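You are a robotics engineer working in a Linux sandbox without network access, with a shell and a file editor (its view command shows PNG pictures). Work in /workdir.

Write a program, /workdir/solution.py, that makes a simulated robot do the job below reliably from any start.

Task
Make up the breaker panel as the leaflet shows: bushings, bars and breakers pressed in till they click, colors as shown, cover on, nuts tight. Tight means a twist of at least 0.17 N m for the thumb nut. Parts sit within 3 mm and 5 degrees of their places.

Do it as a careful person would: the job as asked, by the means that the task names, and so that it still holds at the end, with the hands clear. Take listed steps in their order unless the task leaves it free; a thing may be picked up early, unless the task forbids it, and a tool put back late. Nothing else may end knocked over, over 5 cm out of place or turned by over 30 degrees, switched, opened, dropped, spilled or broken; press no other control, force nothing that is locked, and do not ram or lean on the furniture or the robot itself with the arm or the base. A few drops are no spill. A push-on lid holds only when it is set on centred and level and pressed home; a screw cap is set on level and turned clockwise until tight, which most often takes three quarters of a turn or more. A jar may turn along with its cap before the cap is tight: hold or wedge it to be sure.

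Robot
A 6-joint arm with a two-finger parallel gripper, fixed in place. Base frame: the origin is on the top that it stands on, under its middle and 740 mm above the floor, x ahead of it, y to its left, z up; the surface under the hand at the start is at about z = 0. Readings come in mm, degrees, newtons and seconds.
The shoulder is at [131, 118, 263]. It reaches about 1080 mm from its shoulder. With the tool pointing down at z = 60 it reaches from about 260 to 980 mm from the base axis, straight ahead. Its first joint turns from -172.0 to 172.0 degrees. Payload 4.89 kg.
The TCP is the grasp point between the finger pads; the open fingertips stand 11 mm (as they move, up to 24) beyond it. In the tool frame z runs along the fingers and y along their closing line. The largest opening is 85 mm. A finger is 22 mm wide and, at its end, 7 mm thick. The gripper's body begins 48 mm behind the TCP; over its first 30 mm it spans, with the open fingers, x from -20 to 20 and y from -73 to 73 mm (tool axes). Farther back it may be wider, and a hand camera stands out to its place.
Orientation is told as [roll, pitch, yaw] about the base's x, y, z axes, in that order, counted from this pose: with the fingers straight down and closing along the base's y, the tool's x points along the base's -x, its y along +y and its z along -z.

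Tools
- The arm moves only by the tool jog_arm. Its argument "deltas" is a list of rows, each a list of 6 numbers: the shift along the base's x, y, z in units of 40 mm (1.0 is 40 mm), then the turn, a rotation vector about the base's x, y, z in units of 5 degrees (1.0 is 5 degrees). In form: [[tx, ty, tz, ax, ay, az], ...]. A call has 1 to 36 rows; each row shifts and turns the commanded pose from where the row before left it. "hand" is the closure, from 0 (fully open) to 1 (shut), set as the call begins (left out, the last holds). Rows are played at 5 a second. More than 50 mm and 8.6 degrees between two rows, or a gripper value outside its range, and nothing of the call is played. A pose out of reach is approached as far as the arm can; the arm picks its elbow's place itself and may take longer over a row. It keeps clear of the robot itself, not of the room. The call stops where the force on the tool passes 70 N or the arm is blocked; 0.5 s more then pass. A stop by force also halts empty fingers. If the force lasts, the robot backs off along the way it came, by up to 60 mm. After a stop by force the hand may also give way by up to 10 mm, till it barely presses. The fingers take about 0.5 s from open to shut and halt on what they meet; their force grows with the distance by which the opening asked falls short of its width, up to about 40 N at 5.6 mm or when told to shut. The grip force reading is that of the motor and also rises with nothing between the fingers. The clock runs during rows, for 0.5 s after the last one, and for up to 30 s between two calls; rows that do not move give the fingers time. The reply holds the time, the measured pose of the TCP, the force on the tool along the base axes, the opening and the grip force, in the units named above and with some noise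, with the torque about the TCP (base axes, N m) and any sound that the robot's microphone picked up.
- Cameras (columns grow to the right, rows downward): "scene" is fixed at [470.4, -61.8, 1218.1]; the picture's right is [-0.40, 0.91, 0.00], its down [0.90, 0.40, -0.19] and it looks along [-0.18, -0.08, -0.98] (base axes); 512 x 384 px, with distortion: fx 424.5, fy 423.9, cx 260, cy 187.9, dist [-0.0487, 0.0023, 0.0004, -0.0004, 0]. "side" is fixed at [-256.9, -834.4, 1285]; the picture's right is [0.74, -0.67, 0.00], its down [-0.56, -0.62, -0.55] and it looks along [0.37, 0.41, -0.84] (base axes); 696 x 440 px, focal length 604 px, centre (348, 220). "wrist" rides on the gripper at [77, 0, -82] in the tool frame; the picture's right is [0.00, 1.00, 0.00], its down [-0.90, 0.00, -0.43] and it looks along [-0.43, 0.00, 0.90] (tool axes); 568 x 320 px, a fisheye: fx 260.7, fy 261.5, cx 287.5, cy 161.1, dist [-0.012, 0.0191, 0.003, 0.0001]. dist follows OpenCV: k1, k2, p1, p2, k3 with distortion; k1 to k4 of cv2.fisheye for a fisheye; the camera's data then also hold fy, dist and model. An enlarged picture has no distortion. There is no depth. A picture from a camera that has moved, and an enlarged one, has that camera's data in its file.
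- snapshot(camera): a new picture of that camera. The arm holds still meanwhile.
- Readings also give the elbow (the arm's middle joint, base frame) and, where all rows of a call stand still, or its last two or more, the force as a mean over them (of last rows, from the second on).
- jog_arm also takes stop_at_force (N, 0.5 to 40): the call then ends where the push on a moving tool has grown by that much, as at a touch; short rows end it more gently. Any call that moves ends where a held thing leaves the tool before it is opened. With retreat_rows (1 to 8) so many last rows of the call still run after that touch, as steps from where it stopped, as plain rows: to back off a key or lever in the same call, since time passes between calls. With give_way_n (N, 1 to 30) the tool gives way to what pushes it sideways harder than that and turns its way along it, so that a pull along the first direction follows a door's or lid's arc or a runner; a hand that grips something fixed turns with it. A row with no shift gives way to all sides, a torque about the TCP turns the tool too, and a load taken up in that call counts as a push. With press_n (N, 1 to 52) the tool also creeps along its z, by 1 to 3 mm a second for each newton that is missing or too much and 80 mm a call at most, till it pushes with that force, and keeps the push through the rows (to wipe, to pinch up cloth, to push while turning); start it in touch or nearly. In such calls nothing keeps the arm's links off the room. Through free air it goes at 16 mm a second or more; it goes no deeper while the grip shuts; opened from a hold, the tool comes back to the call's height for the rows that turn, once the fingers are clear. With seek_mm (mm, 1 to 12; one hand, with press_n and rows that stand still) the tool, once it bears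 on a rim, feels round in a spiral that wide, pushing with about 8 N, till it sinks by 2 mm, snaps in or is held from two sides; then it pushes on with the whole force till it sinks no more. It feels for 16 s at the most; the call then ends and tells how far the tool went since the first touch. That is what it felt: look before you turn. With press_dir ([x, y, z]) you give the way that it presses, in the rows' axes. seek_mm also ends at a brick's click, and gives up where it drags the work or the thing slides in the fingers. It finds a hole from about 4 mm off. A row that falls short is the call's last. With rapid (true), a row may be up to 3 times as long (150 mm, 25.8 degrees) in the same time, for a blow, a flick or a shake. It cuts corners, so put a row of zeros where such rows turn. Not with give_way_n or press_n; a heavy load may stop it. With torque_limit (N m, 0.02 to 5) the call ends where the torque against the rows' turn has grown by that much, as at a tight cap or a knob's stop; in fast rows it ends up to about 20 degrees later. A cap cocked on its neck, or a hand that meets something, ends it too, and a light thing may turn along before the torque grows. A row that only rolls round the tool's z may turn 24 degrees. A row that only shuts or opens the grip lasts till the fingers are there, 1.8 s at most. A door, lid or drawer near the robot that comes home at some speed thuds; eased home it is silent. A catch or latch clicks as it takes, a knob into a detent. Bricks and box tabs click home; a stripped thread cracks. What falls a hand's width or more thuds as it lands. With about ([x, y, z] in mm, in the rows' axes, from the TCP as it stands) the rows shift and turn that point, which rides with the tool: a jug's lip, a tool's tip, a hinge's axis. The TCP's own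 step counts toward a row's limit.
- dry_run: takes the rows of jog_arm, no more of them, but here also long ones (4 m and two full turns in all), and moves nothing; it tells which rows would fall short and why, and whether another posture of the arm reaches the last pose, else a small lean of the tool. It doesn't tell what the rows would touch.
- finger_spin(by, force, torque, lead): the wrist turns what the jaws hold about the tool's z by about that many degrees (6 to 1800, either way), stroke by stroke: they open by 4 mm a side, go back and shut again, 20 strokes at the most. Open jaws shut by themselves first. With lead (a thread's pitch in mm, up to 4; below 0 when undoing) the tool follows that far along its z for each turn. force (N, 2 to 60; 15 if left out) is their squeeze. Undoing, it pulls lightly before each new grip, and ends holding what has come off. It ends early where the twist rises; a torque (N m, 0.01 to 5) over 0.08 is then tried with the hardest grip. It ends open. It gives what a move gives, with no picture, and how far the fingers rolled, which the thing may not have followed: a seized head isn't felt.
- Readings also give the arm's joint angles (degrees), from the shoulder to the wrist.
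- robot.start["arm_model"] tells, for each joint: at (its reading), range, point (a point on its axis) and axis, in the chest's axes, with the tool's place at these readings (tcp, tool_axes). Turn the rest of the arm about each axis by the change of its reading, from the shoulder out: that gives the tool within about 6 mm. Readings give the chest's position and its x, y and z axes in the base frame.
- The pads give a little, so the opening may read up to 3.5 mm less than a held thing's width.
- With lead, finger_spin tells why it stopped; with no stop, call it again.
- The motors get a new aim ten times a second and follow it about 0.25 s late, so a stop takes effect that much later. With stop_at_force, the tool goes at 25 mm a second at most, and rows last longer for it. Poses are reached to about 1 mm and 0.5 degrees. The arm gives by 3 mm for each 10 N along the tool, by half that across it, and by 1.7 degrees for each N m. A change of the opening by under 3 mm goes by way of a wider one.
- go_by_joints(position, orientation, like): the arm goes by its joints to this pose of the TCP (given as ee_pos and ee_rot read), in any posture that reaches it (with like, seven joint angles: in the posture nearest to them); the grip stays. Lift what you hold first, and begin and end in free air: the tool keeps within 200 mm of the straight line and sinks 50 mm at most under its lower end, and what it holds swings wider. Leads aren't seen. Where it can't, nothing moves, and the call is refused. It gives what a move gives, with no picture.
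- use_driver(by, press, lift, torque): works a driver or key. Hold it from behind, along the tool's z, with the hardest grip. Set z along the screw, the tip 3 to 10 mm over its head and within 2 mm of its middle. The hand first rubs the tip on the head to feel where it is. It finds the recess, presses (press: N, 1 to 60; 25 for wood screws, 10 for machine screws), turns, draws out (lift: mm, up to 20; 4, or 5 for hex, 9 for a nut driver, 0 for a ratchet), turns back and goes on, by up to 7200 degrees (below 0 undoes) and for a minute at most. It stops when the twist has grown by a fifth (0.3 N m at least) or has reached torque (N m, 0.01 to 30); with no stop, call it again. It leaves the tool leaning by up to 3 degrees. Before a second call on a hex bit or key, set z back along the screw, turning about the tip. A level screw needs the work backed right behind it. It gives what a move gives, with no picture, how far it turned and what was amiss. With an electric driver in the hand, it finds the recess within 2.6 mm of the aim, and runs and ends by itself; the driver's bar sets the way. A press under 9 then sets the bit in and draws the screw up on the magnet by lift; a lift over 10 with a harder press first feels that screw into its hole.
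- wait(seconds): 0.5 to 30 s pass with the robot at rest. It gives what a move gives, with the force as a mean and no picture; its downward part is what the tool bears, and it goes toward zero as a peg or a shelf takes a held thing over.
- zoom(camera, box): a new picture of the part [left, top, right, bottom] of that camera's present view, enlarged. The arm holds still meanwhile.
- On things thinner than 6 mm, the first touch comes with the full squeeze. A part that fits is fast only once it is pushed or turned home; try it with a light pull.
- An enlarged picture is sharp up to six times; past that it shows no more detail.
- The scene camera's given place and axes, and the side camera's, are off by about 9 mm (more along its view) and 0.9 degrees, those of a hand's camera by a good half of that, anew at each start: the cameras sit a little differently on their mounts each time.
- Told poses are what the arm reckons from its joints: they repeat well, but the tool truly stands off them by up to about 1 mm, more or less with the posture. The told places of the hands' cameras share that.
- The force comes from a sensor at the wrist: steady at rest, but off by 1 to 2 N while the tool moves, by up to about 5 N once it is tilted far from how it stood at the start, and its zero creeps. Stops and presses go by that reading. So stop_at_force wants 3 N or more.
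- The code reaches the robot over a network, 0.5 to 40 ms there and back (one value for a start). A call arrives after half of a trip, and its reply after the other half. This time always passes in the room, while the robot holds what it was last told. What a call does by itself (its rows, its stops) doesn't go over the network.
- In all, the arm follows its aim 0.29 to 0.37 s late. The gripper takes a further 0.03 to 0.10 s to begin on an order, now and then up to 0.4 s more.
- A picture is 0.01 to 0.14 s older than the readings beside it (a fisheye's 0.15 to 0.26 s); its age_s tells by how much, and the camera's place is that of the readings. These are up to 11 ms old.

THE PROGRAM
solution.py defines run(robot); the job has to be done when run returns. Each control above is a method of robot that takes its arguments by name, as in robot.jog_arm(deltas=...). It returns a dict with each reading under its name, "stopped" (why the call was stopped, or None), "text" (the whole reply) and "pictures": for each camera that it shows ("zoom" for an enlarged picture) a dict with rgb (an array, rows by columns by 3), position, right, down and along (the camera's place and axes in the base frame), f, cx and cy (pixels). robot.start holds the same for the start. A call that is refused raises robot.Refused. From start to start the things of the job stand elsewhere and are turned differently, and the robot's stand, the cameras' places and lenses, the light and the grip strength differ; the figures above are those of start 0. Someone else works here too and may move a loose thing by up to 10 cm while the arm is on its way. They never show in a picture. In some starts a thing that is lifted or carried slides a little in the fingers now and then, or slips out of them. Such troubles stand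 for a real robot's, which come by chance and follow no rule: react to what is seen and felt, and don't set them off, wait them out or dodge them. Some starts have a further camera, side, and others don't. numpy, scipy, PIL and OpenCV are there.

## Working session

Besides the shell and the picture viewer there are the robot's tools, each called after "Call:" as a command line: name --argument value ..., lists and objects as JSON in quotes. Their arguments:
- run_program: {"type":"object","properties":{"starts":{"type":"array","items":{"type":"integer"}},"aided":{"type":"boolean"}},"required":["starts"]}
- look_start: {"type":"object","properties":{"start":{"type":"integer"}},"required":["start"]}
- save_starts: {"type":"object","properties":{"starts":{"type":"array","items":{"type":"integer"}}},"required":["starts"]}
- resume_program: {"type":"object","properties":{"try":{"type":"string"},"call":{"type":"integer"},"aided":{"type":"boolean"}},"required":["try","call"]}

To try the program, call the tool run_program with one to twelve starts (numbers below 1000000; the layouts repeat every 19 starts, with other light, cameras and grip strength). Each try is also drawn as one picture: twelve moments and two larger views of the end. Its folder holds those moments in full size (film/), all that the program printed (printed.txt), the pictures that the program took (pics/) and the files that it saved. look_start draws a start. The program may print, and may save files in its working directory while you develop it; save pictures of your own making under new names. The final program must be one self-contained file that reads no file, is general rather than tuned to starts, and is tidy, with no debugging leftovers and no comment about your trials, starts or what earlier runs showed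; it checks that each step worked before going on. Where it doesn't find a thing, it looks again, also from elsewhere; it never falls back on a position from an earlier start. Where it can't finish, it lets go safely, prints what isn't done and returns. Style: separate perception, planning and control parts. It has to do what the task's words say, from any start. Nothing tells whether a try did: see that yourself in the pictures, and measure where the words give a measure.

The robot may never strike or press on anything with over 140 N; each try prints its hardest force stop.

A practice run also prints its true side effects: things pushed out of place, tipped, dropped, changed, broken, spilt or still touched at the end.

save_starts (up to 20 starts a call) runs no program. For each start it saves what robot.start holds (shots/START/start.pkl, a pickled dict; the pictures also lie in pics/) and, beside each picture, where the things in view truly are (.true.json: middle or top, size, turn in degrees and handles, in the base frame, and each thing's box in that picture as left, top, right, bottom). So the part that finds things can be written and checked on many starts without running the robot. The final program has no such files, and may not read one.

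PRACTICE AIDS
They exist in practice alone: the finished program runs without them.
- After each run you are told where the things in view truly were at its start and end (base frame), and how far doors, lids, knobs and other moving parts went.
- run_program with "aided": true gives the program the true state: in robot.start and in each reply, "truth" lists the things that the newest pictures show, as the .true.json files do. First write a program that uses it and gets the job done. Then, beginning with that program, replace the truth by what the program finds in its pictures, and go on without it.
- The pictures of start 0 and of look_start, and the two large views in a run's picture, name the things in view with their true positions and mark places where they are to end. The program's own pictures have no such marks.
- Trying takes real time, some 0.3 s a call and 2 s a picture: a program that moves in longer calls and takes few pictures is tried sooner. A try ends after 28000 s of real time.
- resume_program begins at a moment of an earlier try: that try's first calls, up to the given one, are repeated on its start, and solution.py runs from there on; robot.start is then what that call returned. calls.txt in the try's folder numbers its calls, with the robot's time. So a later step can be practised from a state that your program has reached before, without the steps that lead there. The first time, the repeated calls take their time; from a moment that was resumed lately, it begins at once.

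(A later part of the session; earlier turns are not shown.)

```bash
cd /workdir; ls; wc -l src/*.py; cat src/a_geometry.py src/b_models.py
```

```text
ba.py
ba2.py
build.py
cal0.npy
cal0f.npy
collect.py
dev.py
e1.py
e2.py
e3.py
e4.py
e5.py
e6.py
e7.py
e8.py
finemodel.py
harness.py
kin.py
lf.py
lg.py
lib0.py
meas.py
mech.py
mont.py
off.py
pics
probe.py
runs
shots
solution.py
src
start0
t.py
t2.py
t3.py
t4.py
t5.py
v
  165 src/a_geometry.py
  173 src/b_models.py
  405 src/c_perception.py
  218 src/d_planning.py
  141 src/e_control.py
  294 src/f_job.py
 1396 total
"""Assemble the kitchen breaker panel from its leaflet.

The parts of this file: geometry, models, perception, planning, control, the job.
Lengths are in mm, angles in degrees, forces in N; poses are 4 x 4 matrices in the base frame.
"""
import itertools
from dataclasses import dataclass, field

import cv2
import numpy as np
from scipy.optimize import least_squares
from scipy.spatial.transform import Rotation, Slerp


# ======================================================================================
# Geometry
# ======================================================================================

TOOL_DOWN = np.diag([-1.0, 1.0, -1.0, 1.0])
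UP = np.array([0.0, 0.0, 1.0])


def shift(x=0.0, y=0.0, z=0.0):
    pose = np.eye(4)
    pose[:3, 3] = x, y, z
    return pose


def turn(axes, degrees):
    pose = np.eye(4)
    pose[:3, :3] = Rotation.from_euler(axes, degrees, degrees=True).as_matrix()
    return pose


def nudge(six):
    """Pose from a shift and a rotation vector."""
    pose = shift(*six[:3])
    pose[:3, :3] = Rotation.from_rotvec(six[3:], degrees=True).as_matrix()
    return pose


def inverse(pose):
    return np.linalg.inv(pose)


def apply(pose, points):
    return np.asarray(points, float) @ pose[:3, :3].T + pose[:3, 3]


def raised(pose, dz):
    return shift(z=dz) @ pose


def heading(pose):
    return float(np.degrees(np.arctan2(pose[1, 0], pose[0, 0])))


def tilt(pose):
    return float(np.degrees(np.arccos(np.clip(pose[2, 2], -1, 1))))


def wrap(degrees):
    return (degrees + 180.0) % 360.0 - 180.0


def difference(start, goal):
    """Shift and rotation vector, along the base axes, that lead from one pose to another."""
    spin = Rotation.from_matrix(goal[:3, :3] @ start[:3, :3].T).as_rotvec(degrees=True)
    return np.r_[goal[:3, 3] - start[:3, 3], spin]


def apart(first, second):
    """Distance and angle between two poses."""
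    step = difference(first, second)
    return float(np.linalg.norm(step[:3])), float(np.linalg.norm(step[3:]))


def unit(vectors):
    return vectors / np.maximum(np.linalg.norm(vectors, axis=-1, keepdims=True), 1e-9)


def lattice(xs, ys, zs):
    return np.array(list(itertools.product(np.atleast_1d(xs), np.atleast_1d(ys), np.atleast_1d(zs))), float)


class Shape:
    """A rigid thing: solid boxes and drums, the edges that a camera sees, and patches of known look."""

    def __init__(self, spacing=3.0):
        self.spacing = spacing
        self.boxes, self.drums, self.patches = [], [], []
        self.points, self.tangents = np.zeros((0, 3)), np.zeros((0, 3))

    def line(self, start, end):
        start, end = np.array(start, float), np.array(end, float)
        count = max(2, int(np.linalg.norm(end - start) / self.spacing + 0.37))
        share = (np.arange(count)[:, None] + 1.0) / (count + 1)
        self.points = np.vstack([self.points, start + share * (end - start)])
        self.tangents = np.vstack([self.tangents, np.tile(unit(end - start), (count, 1))])
        return self

    def frame(self, xs, ys, z):
        for x in xs:
            self.line((x, ys[0], z), (x, ys[1], z))
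        for y in ys:
            self.line((xs[0], y, z), (xs[1], y, z))
        return self

    def ring(self, radius, z, centre=(0.0, 0.0)):
        angles = np.linspace(0, 2 * np.pi, max(12, int(8 * radius / self.spacing + 0.37)), endpoint=False)
        cos, sin, zero = np.cos(angles), np.sin(angles), np.zeros_like(angles)
        self.points = np.vstack([self.points, np.c_[centre[0] + radius * cos, centre[1] + radius * sin, zero + z]])
        self.tangents = np.vstack([self.tangents, np.c_[-sin, cos, zero]])
        return self

    def box(self, xs, ys, zs):
        self.boxes.append(np.array([xs, ys, zs], float).T)
        for x, y in itertools.product(xs, ys):
            self.line((x, y, zs[0]), (x, y, zs[1]))
        return self.frame(xs, ys, zs[0]).frame(xs, ys, zs[1])

    def drum(self, radius, zs):
        self.drums.append((radius, *zs))
        return self.ring(radius, zs[0]).ring(radius, zs[1])

    def patch(self, look, points):
        self.patches.append((look, np.asarray(points, float)))
        return self

    def hides(self, points, eye, slack=0.3):
        """Which points have this shape between themselves and the eye (all in the shape's frame)."""
        rays = eye - points
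        rays = np.where(np.abs(rays) < 1e-9, 1e-9, rays)
        hidden = np.zeros(len(points), bool)
        for low, high in self.boxes:
            first, second = (low + slack - points) / rays, (high - slack - points) / rays
            enter, leave = np.minimum(first, second).max(1), np.maximum(first, second).min(1)
            hidden |= np.maximum(enter, 0) < np.minimum(leave, 1)
        for radius, bottom, top in self.drums:
            first, second = (bottom + slack - points[:, 2]) / rays[:, 2], (top - slack - points[:, 2]) / rays[:, 2]
            enter, leave = np.maximum(np.minimum(first, second), 0), np.minimum(np.maximum(first, second), 1)
            nearest = -(points[:, :2] * rays[:, :2]).sum(1) / (rays[:, :2] ** 2).sum(1)
            nearest = np.minimum(np.maximum(nearest, enter), leave)
            miss = np.linalg.norm(points[:, :2] + nearest[:, None] * rays[:, :2], axis=1)
            hidden |= (enter < leave) & (miss < radius - slack)
        return hidden

    def outline(self, eye):
        """Edge points and their directions that are in view from the eye, with the drums' flanks."""
        flanks = Shape(self.spacing / 2)
        for radius, bottom, top in self.drums:
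            if np.hypot(*eye[:2]) > 2 * radius:
                spread = np.arccos(radius / np.hypot(*eye[:2]))
                for angle in np.arctan2(eye[1], eye[0]) + np.array([spread, -spread]):
                    x, y = radius * np.cos(angle), radius * np.sin(angle)
                    flanks.line((x, y, bottom), (x, y, top))
        points, tangents = np.vstack([self.points, flanks.points]), np.vstack([self.tangents, flanks.tangents])
        seen = ~self.hides(points, eye) & (np.abs((unit(eye - points) * tangents).sum(1)) < 0.95)
        return points[seen], tangents[seen]

    def corners(self):
        """Points that span the shape."""
        spans = [lattice(*box.T) for box in self.boxes]
        spans += [Shape().ring(r, bottom).ring(r, top).points for r, bottom, top in self.drums]
        return np.vstack(spans)


# ======================================================================================
# Models: the parts, the panel, the leaflet and the gripper, each in its own frame
# ======================================================================================

@dataclass(eq=False)
class Kind:
    """A sort of part. Its origin is the middle of its underside, its axes are the panel's once it is fitted."""
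    name: str
    family: str
    shape: Shape
    period: float           # it looks the same after this turn about z; 0 for a round part
    grip_width: float
    grip_height: float      # of the fingertips over the underside
    grip_offset: float = 0.0
    slots: int = 0

    def headings(self, step):
        return np.arange(0.0, self.period or step, step)

    @property
    def bounds(self):
        corners = self.shape.corners()
        return np.array([corners.min(0), corners.max(0)])

    @property
    def radius(self):
        return float(np.linalg.norm(self.shape.corners()[:, :2], axis=1).max())


@dataclass(eq=False)
class Part:
    kind: Kind
    pose: np.ndarray
    score: float = 1.0

    @property
    def middle(self):
        return apply(self.pose, self.kind.bounds.mean(0))

    def overlaps(self, other):
        """Whether the middle of either lies over the other."""
        for one, two in ((self, other), (other, self)):
            (low, high), point = one.kind.bounds, apply(inverse(one.pose), two.middle)
            if np.all((point[:2] > low[:2] - 5) & (point[:2] < high[:2] + 5)):
                return True
        return False


def bushing(name, colour, radius):
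    shape = Shape(2.0).drum(radius - 1.5, (0, 8)).drum(radius + 2, (8, 11)).drum(radius, (11, 21.3))
    shape.ring(radius - 4.1, 22).patch(colour, Shape(8).ring(radius - 2, 22).points)
    shape.patch("not " + colour, lattice([-2, 2], [-2, 2], 22)).patch("not " + colour, Shape(12).ring(radius + 14, 22).points)
    return Kind(name, "bushing", shape, 0, 2 * radius, 13.0)


def thumb_nut():
    shape = Shape(2.0).drum(11.2, (3.5, 14.6)).ring(3.2, 15).patch("gold", Shape(6).ring(7.5, 15).points)
    shape.patch("pit", [[0, 0, 15]]).patch("not gold", Shape(12).ring(23, 15).points)
    return Kind("thumb nut", "nut", shape, 0, 22.4, 6.5)


def bar(name, base_look):
    screws = np.linspace(-43, 43, 8)
    shape = Shape(2.5).box((-8, 8), (-55, 55), (0, 13)).box((-4.75, 4.75), (-51, 51), (13, 21))
    for y in screws:
        shape.line((-3.3, y, 22), (3.3, y, 22))
    shape.patch("ink", lattice([-1, 1], screws, 22)).patch("not ink", lattice(0, screws[1:] - 6.1, 22))
    shape.patch("not dark", lattice(0, screws[1:] - 6.1, 22)).patch("not ink", lattice(0, [-67.5, -55.5, 55.5, 67.5], 22))
    shape.patch(base_look, lattice([-6.5, 6.5], screws, 13))
    return Kind(name, "bar", shape, 180, 9.5, 15.5)


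def breaker(colour, slots):
    half = 12.5 * slots - 0.4
    shape = Shape(3.0).box((-37.5, 37.5), (-half, half), (0, 51)).box((-22.3, 22.3), (-half, half), (51, 63))
    shape.box((3, 11), (6.1 - half, half - 6.1), (63, 74))
    screws = [0.0] if slots == 1 else [-12.5, 12.5]
    for y in screws:
        shape.ring(2.9, 53, (-30.7, y))
    across = np.linspace(3.5 - half, half - 3.5, 1 + slots)
    ends = np.vstack([lattice([-35, -26, 27, 34], across, 51), lattice(7, across / 3, 74)])
    shape.patch(colour, lattice([-21, -2, 0], across, 63)).patch(colour, lattice([15, 21], across, 63))
    shape.patch("dull", ends).patch("not chalk", ends).patch("near spot", lattice(-30.7, screws, 53))
    shape.patch("near ink" if colour in ("yellow", "white") else "near chalk", lattice([-15, -10], [-5, 0, 5], 63))
    if colour != "slate":
        shape.patch("not " + colour, ends)
    return Kind("main breaker" if colour == "slate" else colour + " breaker", "breaker", shape, 360, 44.6, 54.5, slots=slots)


def panel_cover():
    shape = Shape(6.0).frame((-100, 114), (-167, 167), 2).frame((-23, 23), (-140, 140), 2)
    shape.boxes.append(np.array([[-100, -167, 0], [114, 167, 2]], float))
    shape.frame((61.5, 91.3), (-150, -61), 2).frame((-89.5, -39), (45, 156), 2)
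    shape.box((33.3, 46.7), (-30, 30), (2, 21.5)).box((-46.7, -33.3), (-30, 30), (2, 21.5))
    shape.ring(3.3, 2, (0, STUD_Y)).ring(3.3, 2, (0, -STUD_Y))
    shape.patch("yellow", lattice([65, 88], [-146, -105, -65], 2)).patch("dull", lattice([-40, 40], [-26, 0, 26], 22))
    shape.patch("light", lattice([-86, -42], [49, 100, 152], 2))
    shape.patch("not yellow", [[56, -105, 2], [97, -105, 2], [76, -156, 2], [76, -55, 2]])
    return Kind("cover", "cover", shape, 360, 13.4, 5.0, grip_offset=40.0)


# The panel's origin is on the table, midway between its studs; x points to the row of holes.
FLOOR_Z, DECK_Z, RIM_Z, COVER_Z, NUT_Z, STUD_TOP_Z, STUD_Y = 20.0, 27.0, 82.0, 84.7, 87.1, 100.0, 153.0
SLOT_Y = 127.0 - 25.4 * np.arange(11)
HOLES = [(74.0, y) for y in (115.0, 50.0, -8.0, -66.0, -124.0)]
BAR_SEATS = [(-69.0, 72.0), (-69.0, -72.0)]
DIGITS = np.c_[[-20.5, -20.15, -19.9, -20.1, -19.85, -20.05, -18.85, -20.05, -20.0, -20.25, -20.5],
               SLOT_Y + [0.4, 0.15, -0.1, -0.1, 0.35, 0.45, 0.2, 0.25, 0.15, -0.2, 0.3], np.full(11, 26.7)]
PANEL_SOLIDS = [((-97, -95), (-165, 165), (0, RIM_Z)), ((109, 111), (-165, 165), (0, RIM_Z)),
                ((-97, 111), (163, 165), (0, RIM_Z)), ((-97, 111), (-165, -163), (0, RIM_Z)),
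                ((-108, 122), (-177, 177), (0, FLOOR_Z)), ((-43, 43), (-144, 144), (0, 35)),
                ((-12, 12), (145, 163), (70, 83)), ((-12, 12), (-163, -145), (70, 83)),
                ((-3, 3), (150, 156), (RIM_Z, STUD_TOP_Z)), ((-3, 3), (-156, -150), (RIM_Z, STUD_TOP_Z))]

FEEDER_BUSHING, CABLE_BUSHING = bushing("feeder bushing", "blue", 15.0), bushing("cable bushing", "red", 12.0)
NEUTRAL_BAR, GROUND_BAR = bar("neutral bar", "not near green"), bar("ground bar", "near green")
BREAKERS = {colour: breaker(colour, slots) for colour, slots in
            (("slate", 2), ("red", 2), ("yellow", 1), ("blue", 1), ("white", 1), ("green", 1))}
COVER, NUT = panel_cover(), thumb_nut()


def panel_shape():
    shape = Shape(8.0)
    for solid in PANEL_SOLIDS:
        shape.box(*solid)
    shape.patch("near chalk", DIGITS).patch("dark", lattice([-33, -4, 6], SLOT_Y[::2], DECK_Z))
    return shape.patch("near copper", lattice(24, SLOT_Y, 41))


PANEL = panel_shape()

# The leaflet's x runs up the sheet from the table, its y to the left; it leans back on a stand.
LEAFLET_LEAN = turn("y", -60.0)
LEAFLET_VIEW_MIDDLE = np.array([51.0, -101.4, 0.0])
LEAFLET_SLOTS = lattice(45.5, -101.4 + SLOT_Y * 0.2945, 0)


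def leaflet_shape():
    shape = Shape(5.0).frame((16.5, 85), (-154.2, -48.7), 0).frame((42.5, 55.5), (-142.5, -60.2), 0)
    shape.frame((66.5, 75.5), (-145.7, -118.7), 0).frame((23, 37.5), (-87.7, -55.7), 0)
    shape.ring(3.6, 0, (49, -56.2)).ring(3.6, 0, (49, -146.5))
    shape.boxes.append(np.array([[0, -210, -8], [306, 210, 0]], float))
    shape.patch("near yellow", lattice(71, [-141, -132, -123], 0))
    shape.patch("not light", np.vstack([lattice(22, [-148, -125, -100], 0), lattice(79, [-110, -85, -55], 0),
                                        lattice([50, 71], [110, 130], 0), lattice(228, [115, 150, 180], 0)]))
    return shape.patch("light", np.vstack([lattice([22, 50, 79], [-190, -163, -40, 25, 180], 0),
                                           lattice(290, [-60, -130, -200], 0)]))


LEAFLET = leaflet_shape()

CAMERA_IN_TOOL = np.array([[0, -0.9035, -0.4286, 77], [1, 0, 0, 0], [0, -0.4286, 0.9035, -81.6], [0, 0, 0, 1]])
CAMERA_HOUSING = Shape(12.0).box((38, 106), (-16, 16), (-120, -78))
PEDESTAL = Shape(20.0).box((-130, 155), (-220, 130), (68, 102))


def fingertip_reach(opening):
    """How far the fingertips stand beyond the TCP."""
    return float(np.interp(opening, [17, 25, 34.5, 42.5, 55, 68.5, 77, 85], [24.2, 23.9, 23, 22.2, 19.7, 16.6, 13.7, 10.7]))


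def gripper_shape(opening):
    tip, shape = fingertip_reach(opening), Shape(7.0)
    steps = [(11, 0, 7, 0, 37.5), (7.5, 7, 13.5, 6, 38), (14, 0, 24, 36, 41), (14, 5, 33, 41, 47),
             (14, 5, 42, 47, 55), (14, 5, 56, 55, 72)]
    for side, (half, inner, outer, low, high) in itertools.product((-1, 1), steps):
        across = sorted(side * min(opening / 2 + depth, 73) for depth in (inner, outer))
        shape.box((-half, half), across, (tip - high, tip - low))
    shape.spacing = 14.0
    shape.box((-14, 14), (-73, 73), (-92, -55)).box((-20, 20), (-42, 42), (-100, -48))
    return shape.box((-38, 38), (-38, 38), (-160, -100)).box((-56, -28), (-19, 19), (-122, -82))
```

```bash
cd /workdir; cat src/c_perception.py
```

```text
# ======================================================================================
# Perception
# ======================================================================================

def ramp(values, start, end):
    return np.clip((values - start) / (end - start), 0, 1).astype(np.float32)


@dataclass
class Lens:
    """What is learned about the hand camera: how it sits on its mount, and the colour that it gives the table."""
    mount: np.ndarray = field(default_factory=lambda: np.eye(4))
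    white: np.ndarray = field(default_factory=lambda: np.full(3, 150.0))

    def balance(self, views):
        pixels = np.vstack([view.rgb[::4, ::4].reshape(-1, 3) for view in views]).astype(float)
        brightness = pixels.mean(1)
        low, high = np.percentile(brightness, [65, 90])
        self.white = np.median(pixels[(brightness >= low) & (brightness <= high)], axis=0)


class View:
    """An enlarged picture of the hand camera, with the things that stand in its way."""

    def __init__(self, picture, lens, distance, screens=()):
        self.rgb, self.lens, self.screens = picture["rgb"], lens, list(screens)
        self.focal, self.middle = picture["f"], np.array([picture["cx"], picture["cy"]]) - 0.5
        self.pixels_per_mm = self.focal / distance
        self.told = shift(*picture["position"])
        self.told[:3, :3] = Rotation.from_matrix(np.c_[picture["right"], picture["down"], picture["along"]]).as_matrix()
        self.cache = {}

    @property
    def pose(self):
        return self.told @ self.lens.mount

    @property
    def eye(self):
        return self.pose[:3, 3]

    def matrix(self):
        optics = np.array([[self.focal, 0, self.middle[0]], [0, self.focal, self.middle[1]], [0, 0, 1]])
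        return optics @ inverse(self.pose)[:3]

    def project(self, points):
        matrix = self.matrix()
        image = points @ matrix[:, :3].T + matrix[:, 3]
        return image[..., :2] / np.maximum(image[..., 2:], 1e-3)

    def screen(self, shape, pose):
        self.screens.append((shape, pose))
        self.cache.pop("weights", None)

    def sees(self, points):
        pixels = self.project(points)
        seen = np.all((pixels > 4) & (pixels < np.array(self.rgb.shape[1::-1]) - 5), axis=1)
        for shape, pose in self.screens:
            local = inverse(pose)
            seen &= ~shape.hides(apply(local, points), apply(local, self.eye), slack=-1.5)
        return seen

    def weights(self):
        """How much each pixel counts: most where it looks straight down, nothing where a screen covers it."""
        if "weights" not in self.cache:
            rows, columns = np.indices(self.rgb.shape[:2])
            rays = unit(np.dstack([columns - self.middle[0], rows - self.middle[1], np.full(rows.shape, self.focal)]))
            weights = (np.clip(-rays @ self.pose[2, :3], 0, 1) ** 10).astype(np.float32)
            for shape, pose in self.screens:
                for low, high in shape.boxes:
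                    corners = apply(pose, lattice(*np.c_[low - 2, high + 2]))
                    corners = np.vstack([(1 - s) * corners[:, None] + s * corners for s in np.linspace(0, 1, 9)]).reshape(-1, 3)
                    corners = corners[apply(inverse(self.pose), corners)[:, 2] > 12]
                    if len(corners) > 2:
                        cv2.fillConvexPoly(weights, cv2.convexHull(self.project(corners).astype(np.int32)), 0)
            self.cache["weights"] = weights
        return self.cache["weights"]

    def kernel(self, size):
        return cv2.getStructuringElement(cv2.MORPH_ELLIPSE, (max(3, int(size * self.pixels_per_mm) | 1),) * 2)

    def look(self, name):
        """For each pixel, how far (0 to 1) it has the named look."""
        if name.startswith("not "):
            return 1 - self.look(name[4:])
        if name not in self.cache:
            near = name.startswith("near ")
            self.cache[name] = cv2.dilate(self.look(name[5:]), self.kernel(6)) if near else self.judge(name)
        return self.cache[name]

    def judge(self, name):
        red, green, blue = np.moveaxis(self.rgb.astype(np.float32) / self.lens.white.astype(np.float32), -1, 0)
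        most, least = np.maximum(np.maximum(red, green), blue), np.minimum(np.minimum(red, green), blue)

        def excess(amount, start, end):
            return ramp(amount / (np.minimum(most, 0.7) + 0.12), start, end)

        def stands_out(level, size, operation, start, end):
            return ramp(cv2.morphologyEx(np.log(level + 0.15), operation, self.kernel(size)), start, end)

        return {
            "dark": lambda: ramp(most, 0.62, 0.42),
            "dull": lambda: ramp(most, 1.0, 0.55),
            "light": lambda: ramp(least, 0.45, 0.65),
            "white": lambda: ramp(least, 0.55, 0.8),
            "slate": lambda: ramp(most, 1.05, 0.7) * excess(most - least, 0.35, 0.22),
            "red": lambda: excess(red - np.maximum(green, blue), 0.22, 0.38),
            "blue": lambda: excess(blue - red, 0.25, 0.4) * excess(blue - green, 0.08, 0.18),
            "green": lambda: excess(green - np.maximum(red, blue), 0.05, 0.15),
            "yellow": lambda: excess(np.minimum(red, green) - blue, 0.22, 0.38),
            "gold": lambda: excess(np.minimum(red, green) - blue, 0.1, 0.22),
            "copper": lambda: excess(red - blue, 0.2, 0.4),
            "chalk": lambda: stands_out(least, 7, cv2.MORPH_TOPHAT, 0.25, 0.6),
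            "spot": lambda: stands_out(least, 10, cv2.MORPH_TOPHAT, 0.15, 0.5),
            "pit": lambda: stands_out(most, 10, cv2.MORPH_BLACKHAT, 0.15, 0.5),
            "ink": lambda: cv2.dilate(stands_out(most, 4, cv2.MORPH_BLACKHAT, 0.05, 0.2), self.kernel(1.6)),
        }[name]()

    def smooth(self):
        if "smooth" not in self.cache:
            self.cache["smooth"] = cv2.GaussianBlur(np.log(self.rgb / self.lens.white + 0.15).astype(np.float32), (0, 0), 1.0)
        return self.cache["smooth"]

    def grain(self):
        """The direction of the edges near each pixel, as cosine and sine of the doubled angle."""
        if "grain" not in self.cache:
            across, down = (cv2.Sobel(self.smooth(), -1, *order) / 8 for order in ((1, 0), (0, 1)))
            power = (across ** 2 + down ** 2).sum(2) + 0.02 ** 2
            both = np.dstack([(across ** 2 - down ** 2).sum(2) / power, 2 * (across * down).sum(2) / power])
            self.cache["grain"] = cv2.GaussianBlur(both, (0, 0), 0.4 * self.pixels_per_mm)
        return self.cache["grain"]

    @staticmethod
    def sample(image, pixels):
        flat = pixels.reshape(pixels.shape[0], -1, 2).astype(np.float32)
        values = cv2.remap(image, flat[..., 0], flat[..., 1], cv2.INTER_LINEAR, borderMode=cv2.BORDER_REPLICATE)
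        return values.reshape(pixels.shape[:-1] + image.shape[2:])

    def normals(self, points, tangents):
        along = unit(self.project(points + 0.1 * tangents) - self.project(points))
        return np.c_[-along[:, 1], along[:, 0]]

    def edges(self, points, tangents, reach):
        """For each outline point the edge found beside it: its pixel, its normal and how far it is to be trusted."""
        pixels, normals = self.project(points), self.normals(points, tangents)
        reach = max(1.5, reach * self.pixels_per_mm)
        steps = np.arange(-reach - 1, reach + 1.01, 0.5)
        along = np.c_[normals[:, 1], -normals[:, 0]][:, None, None] * np.array([-2, 0, 2])[:, None]
        profile = self.sample(self.smooth(), pixels[:, None, None] + normals[:, None, None] * steps[:, None, None] + along).mean(2)
        slope, steps = np.linalg.norm(profile[:, 2:] - profile[:, :-2], axis=-1), steps[1:-1]
        peak = (slope[:, 1:-1] >= slope[:, 2:]) & (slope[:, 1:-1] > slope[:, :-2])
        merit = np.sqrt(slope[:, 1:-1]) * peak * np.exp(-(steps[1:-1] / reach) ** 2)
        rows, best = np.arange(len(pixels)), merit.argmax(1) + 1
        before, top, after = (slope[rows, best + k] for k in (-1, 0, 1))
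        offset = steps[best] + 0.25 * (before - after) / np.minimum(before - 2 * top + after, -1e-6)
        return pixels + normals * np.clip(offset, -reach, reach)[:, None], normals, ramp(top, 0.015, 0.08) * (merit.max(1) > 0)


class Plan:
    """Views laid over each other as seen from above, to search for things by their patches."""
    MARGIN = 260.0

    def __init__(self, views, middle, reach, cell):
        self.views, self.cell, self.layers = views, cell, {}
        self.pad, self.size = int(self.MARGIN / cell), int(2 * reach / cell) + 1
        self.corner = np.asarray(middle[:2], float) - (self.size // 2) * cell

    def layer(self, look, z):
        if (look, z) not in self.layers:
            start, side = self.corner - self.pad * self.cell, self.size + 2 * self.pad
            plane = np.array([[0, self.cell, start[0]], [self.cell, 0, start[1]], [0, 0, z], [0, 0, 1]])
            total = np.zeros((side, side, 2), np.float32)
            for view in self.views:
                both = np.dstack([view.look(look) * view.weights(), view.weights()])
                both = cv2.blur(both, (int(self.cell * view.pixels_per_mm) | 1,) * 2)
                total += cv2.warpPerspective(both, view.matrix() @ plane, (side, side), flags=cv2.INTER_LINEAR | cv2.WARP_INVERSE_MAP)
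            self.layers[look, z] = (total[..., 0] + 3e-4) / (total[..., 1] + 1e-3)
        return self.layers[look, z]

    def search(self, shape, rest, headings, count=1, spacing=20.0):
        """The likeliest poses, with their scores, of a shape that rests as given and may be shifted and turned."""
        best, best_heading = np.zeros((2, self.size, self.size), np.float32)
        for angle in headings:
            score = np.ones_like(best)
            for look, points in shape.patches:
                total = np.zeros_like(best)
                for x, y, z in apply(turn("z", angle) @ rest, points):
                    row, column = self.pad + round(x / self.cell), self.pad + round(y / self.cell)
                    total += self.layer(look, round(z))[row:row + self.size, column:column + self.size]
                score *= total / len(points)
            best_heading[score > best] = angle
            np.maximum(best, score, out=best)
        found = []
        for _ in range(count):
            row, column = np.unravel_index(best.argmax(), best.shape)
            x, y = self.corner + self.cell * np.array([row, column])
            found.append((float(best[row, column]), shift(x, y) @ turn("z", best_heading[row, column]) @ rest))
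            cv2.circle(best, (int(column), int(row)), int(spacing / self.cell), 0, -1)
        return found


def visible_outline(view, shape, pose):
    points, tangents = shape.outline(apply(inverse(pose), view.eye))
    points, tangents = apply(pose, points), tangents @ pose[:3, :3].T
    seen = view.sees(points)
    return points[seen], tangents[seen]


def fit_outline(views, shape, guess, frame, spans):
    """Move a shape till its outline lies on the pictures' edges. Returns its pose and the share of edges that agree.

    spans tells how far it may be shifted along and turned about the axes of the frame.
    """
    spans, local = np.array(spans, float), inverse(frame)
    size = np.linalg.norm(apply(local @ guess, shape.points), axis=1).mean()
    grain_step = np.r_[np.full(3, 1.0), np.full(3, np.degrees(1.0 / size))]

    def motion(six):
        return frame @ nudge(six) @ local

    counts = (spans / grain_step).astype(int)
    shifts = lattice(*(np.arange(-n, n + 1) * step for n, step in zip(counts[:3], grain_step[:3])))
    turns = lattice(*(np.arange(-n, n + 1) * step for n, step in zip(counts[3:], grain_step[3:])))
    scores = np.zeros((len(turns), len(shifts)))
    for view in views:
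        points, tangents = visible_outline(view, shape, guess)
        for row, spin in enumerate(turns if len(points) else []):
            move = motion(np.r_[0, 0, 0, spin])
            turned = apply(move, points)
            x, y = view.normals(turned, tangents @ move[:3, :3].T).T
            grain = view.sample(view.grain(), view.project(turned + (shifts @ frame[:3, :3].T)[:, None]))
            scores[row] += grain[..., 0] @ (x * x - y * y) + grain[..., 1] @ (2 * x * y)
    row, column = np.unravel_index(scores.argmax(), scores.shape)
    six = np.r_[shifts[column], turns[row]] * (scores.max() > 0)

    free, agreement = np.flatnonzero(spans), 0.0
    for reach in (2.0, 1.4, 1.0, 0.8, 0.8):
        slopes, misses, agreeing = [np.diag(0.5 / spans[free])], [0.5 * six[free] / spans[free]], []
        for view in views:
            points, tangents = visible_outline(view, shape, motion(six) @ guess)
            if len(points) < 8:
                continue
            pixels, normals, trust = view.edges(points, tangents, reach)
            unmoved = apply(inverse(motion(six)), points)

            def miss(trial):
                return ((view.project(apply(motion(trial), unmoved)) - pixels) * normals).sum(1) / view.pixels_per_mm

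            now = miss(six)
            weight = trust / np.hypot(1, now / (0.3 * reach))
            slopes.append(np.array([(miss(six + 1e-3 * np.eye(6)[k]) - now) / 1e-3 * weight for k in free]).T)
            misses.append(now * weight)
            agreeing.append(trust * (np.abs(now) < max(0.6, 1 / view.pixels_per_mm)))
        if not agreeing:
            return guess, 0.0
        six[free] -= np.linalg.lstsq(np.vstack(slopes), np.concatenate(misses), rcond=None)[0]
        agreement = float(np.concatenate(agreeing).mean())
    return motion(six) @ guess, agreement


def clearest(views, point):
    """The view that looks at a point most nearly from above."""
    return max(views, key=lambda view: view.sample(view.weights(), view.project(point[None, None]))[0, 0])


def likeness(view, shape, pose):
    """How well a shape's patches match a view, from 0 to 1."""
    return float(np.prod([view.sample(view.look(look), view.project(apply(pose, points))[None]).mean()
                          for look, points in shape.patches]))


def refit(view, kind, guess):
    """The part that lies near a guess on a level surface, scored by its outline and its looks."""
    spans = (5, 14 if kind.family == "bar" else 5, 0, 0, 0, 0 if kind.period == 0 else min(8, 400 / kind.radius))
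    pose, agreement = fit_outline([view], kind.shape, guess, guess, spans)
    if 0.35 < agreement < 0.75:
        pose, agreement = fit_outline([view], kind.shape, pose, pose, spans)
    return Part(kind, pose, agreement * likeness(view, kind.shape, pose) ** 0.25)


def find_parts(views, wanted, surface, middle, reach, known=()):
    """The parts that lie within reach of a point: of each wanted kind at most as many as are listed, none on a known one."""
    plan, candidates = Plan(views, middle, reach, float(np.clip(reach / 100, 1.5, 2.5))), []
    for kind in dict.fromkeys(wanted):
        headings = kind.headings(min(7.5, 400 / kind.radius))
        sectors = np.array_split(headings, 4 if kind.period == 360 else 1)
        found = [hit for sector in sectors for hit in plan.search(kind.shape, surface, sector, wanted.count(kind) + 3)]
        best = max(score for score, _ in found)
        candidates += [refit(clearest(views, pose[:3, 3] + 15 * UP), kind, pose) for score, pose in found if score > max(0.02, 0.2 * best)]
    parts, wanted = [], list(wanted)
    for part in sorted(candidates, key=lambda candidate: -candidate.score):
        if part.score > 0.4 and part.kind in wanted and not any(part.overlaps(other) for other in [*parts, *known]):
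            wanted.remove(part.kind)
            parts.append(part)
    return parts


def find_in_hand(view, kind, tool, guess):
    """A held part's pose in the tool's frame; None if the view doesn't show it near the guess."""
    pads, twist = tool @ shift(z=fingertip_reach(kind.grip_width) - 4), 0.9 * bool(kind.period)
    swing = min(6.0, 200 / kind.radius)
    for spans in ((3, 0.9, 3, 0.9, swing, twist), (9, 0.9, 9, 0.9, 4 * swing, twist)):
        pose, agreement = fit_outline([view], kind.shape, tool @ guess, pads, spans)
        if agreement > 0.6:
            return inverse(tool) @ pose
    return None


def find_panel(views):
    """A rough pose of the panel and its score, from the one view that shows it best."""
    found = []
    for view in views:
        foot = view.eye - view.pose[:3, 2] * view.eye[2] / view.pose[2, 2]
        found += Plan([view], foot, 300, 3).search(PANEL, np.eye(4), np.arange(0, 360, 3))
    return max(found, key=lambda candidate: candidate[0])


def digit_pixels(view, guess):
    """Pairs of a slot's index and the pixel of its number's centre of ink."""
    headings = heading(guess) + np.arange(-6, 6.1, 1.5)
    _, pose = Plan([view], guess[:3, 3], 36, 2).search(PANEL, shift(z=guess[2, 3]), headings)[0]
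    window = lattice(np.arange(-8, 8.1, 0.25), np.arange(-9, 9.1, 0.25), 0)
    whiteness, found = (view.rgb / view.lens.white).min(2).astype(np.float32), []
    for index, digit in enumerate(DIGITS):
        centre = apply(pose, digit)
        for _ in range(3):
            points = centre + window @ pose[:3, :3].T
            level = view.sample(whiteness, view.project(points))
            ground, top = np.percentile(level, [40, 97])
            ink = ramp(level, ground + 0.25 * (top - ground), top + 1e-3) + 1e-6
            centre = ink @ points / ink.sum()
        if view.sees(points[::50]).all() and top > 1.8 * ground and 10 < ink.sum() / 16 < 70:
            found.append((index, view.project(centre)))
    return found


def calibrate(views, lens, guess):
    """Fit the camera's mount and the panel's pose to the slot numbers. Returns the pose, or None if they disagree."""
    sightings = [(view, *pair) for view in views for pair in digit_pixels(view, guess)]
    if len(sightings) < 33:
        return None

    def panel_pose(values):
        return guess @ nudge(np.r_[values[6:9], 0, 0, values[9]])

    def misses(values):
        lens.mount, digits = nudge(values[:6]), apply(panel_pose(values), DIGITS)
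        return np.concatenate([(view.project(digits[index]) - pixel) / view.pixels_per_mm for view, index, pixel in sightings])

    values = least_squares(misses, np.zeros(10), loss="cauchy", f_scale=2.0).x
    values = least_squares(misses, values, loss="cauchy", f_scale=0.25).x
    return panel_pose(values) if np.percentile(np.abs(misses(values)), 75) < 0.4 else None


def fit_leaflet(view, guess, spans):
    return fit_outline([view], LEAFLET, guess, shift(*apply(guess, LEAFLET_VIEW_MIDDLE)), spans)


def find_leaflet(views, panel):
    """The score and the pose of the leaflet, which faces the panel from beyond it."""
    found = []
    for view in views:
        plan = Plan([view], apply(panel, [280, 0, 0]), 240, 4)
        score, pose = plan.search(LEAFLET, shift(z=panel[2, 3]) @ LEAFLET_LEAN, heading(panel) + np.arange(-35, 35.1, 2.5))[0]
        if view.sees(apply(pose, LEAFLET.points)).mean() > 0.9:
            pose, agreement = fit_leaflet(view, pose, (8, 8, 0, 0, 0, 4))
            found.append((agreement * score ** 0.5, pose))
    return max(found, key=lambda candidate: candidate[0], default=(0.0, None))


def read_leaflet(view, guess):
    """The leaflet's pose and the breakers that its picture from above shows, from slot 1 on; None if unclear."""
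    pose, agreement = fit_leaflet(view, guess, (10, 10, 0, 0, 0, 4))
    pose, agreement = fit_leaflet(view, pose, (0.9, 0.9, 0.9, 0, 0, 0.5))
    window = lattice(np.linspace(-1.5, 1.5, 5), np.linspace(-1.8, 1.8, 5), 0)

    def colour_at(point):
        return np.median(view.sample(view.rgb, view.project(apply(pose, point + window))), axis=0).astype(float)

    paper = colour_at(LEAFLET_VIEW_MIDDLE + [0, 62, 0])
    colours = []
    for point in LEAFLET_SLOTS:
        red, green, blue = shade = colour_at(point) / paper
        if np.ptp(shade) < 0.3 * shade.max() + 0.03:
            colours.append("white" if shade.max() > 0.55 else "slate")
        elif red == shade.max():
            colours.append("yellow" if green > 0.55 * red else "red")
        else:
            colours.append("blue" if blue > green else "green")
    order = []
    while colours:
        kind = BREAKERS[colours[0]]
        if agreement < 0.5 or colours[:kind.slots] != [colours[0]] * kind.slots:
            return None
        order.append(kind)
        del colours[:kind.slots]
    return pose, order


def nut_height(view, seat):
    """How far a nut on its stud stands over its seat; None if there is none."""
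    guess = raised(seat, 3)
    pose, agreement = fit_outline([view], NUT.shape, guess, guess, (0.5, 0.5, 6, 0, 0, 0))
    return float(pose[2, 3] - seat[2, 3]) if agreement > 0.6 else None
```

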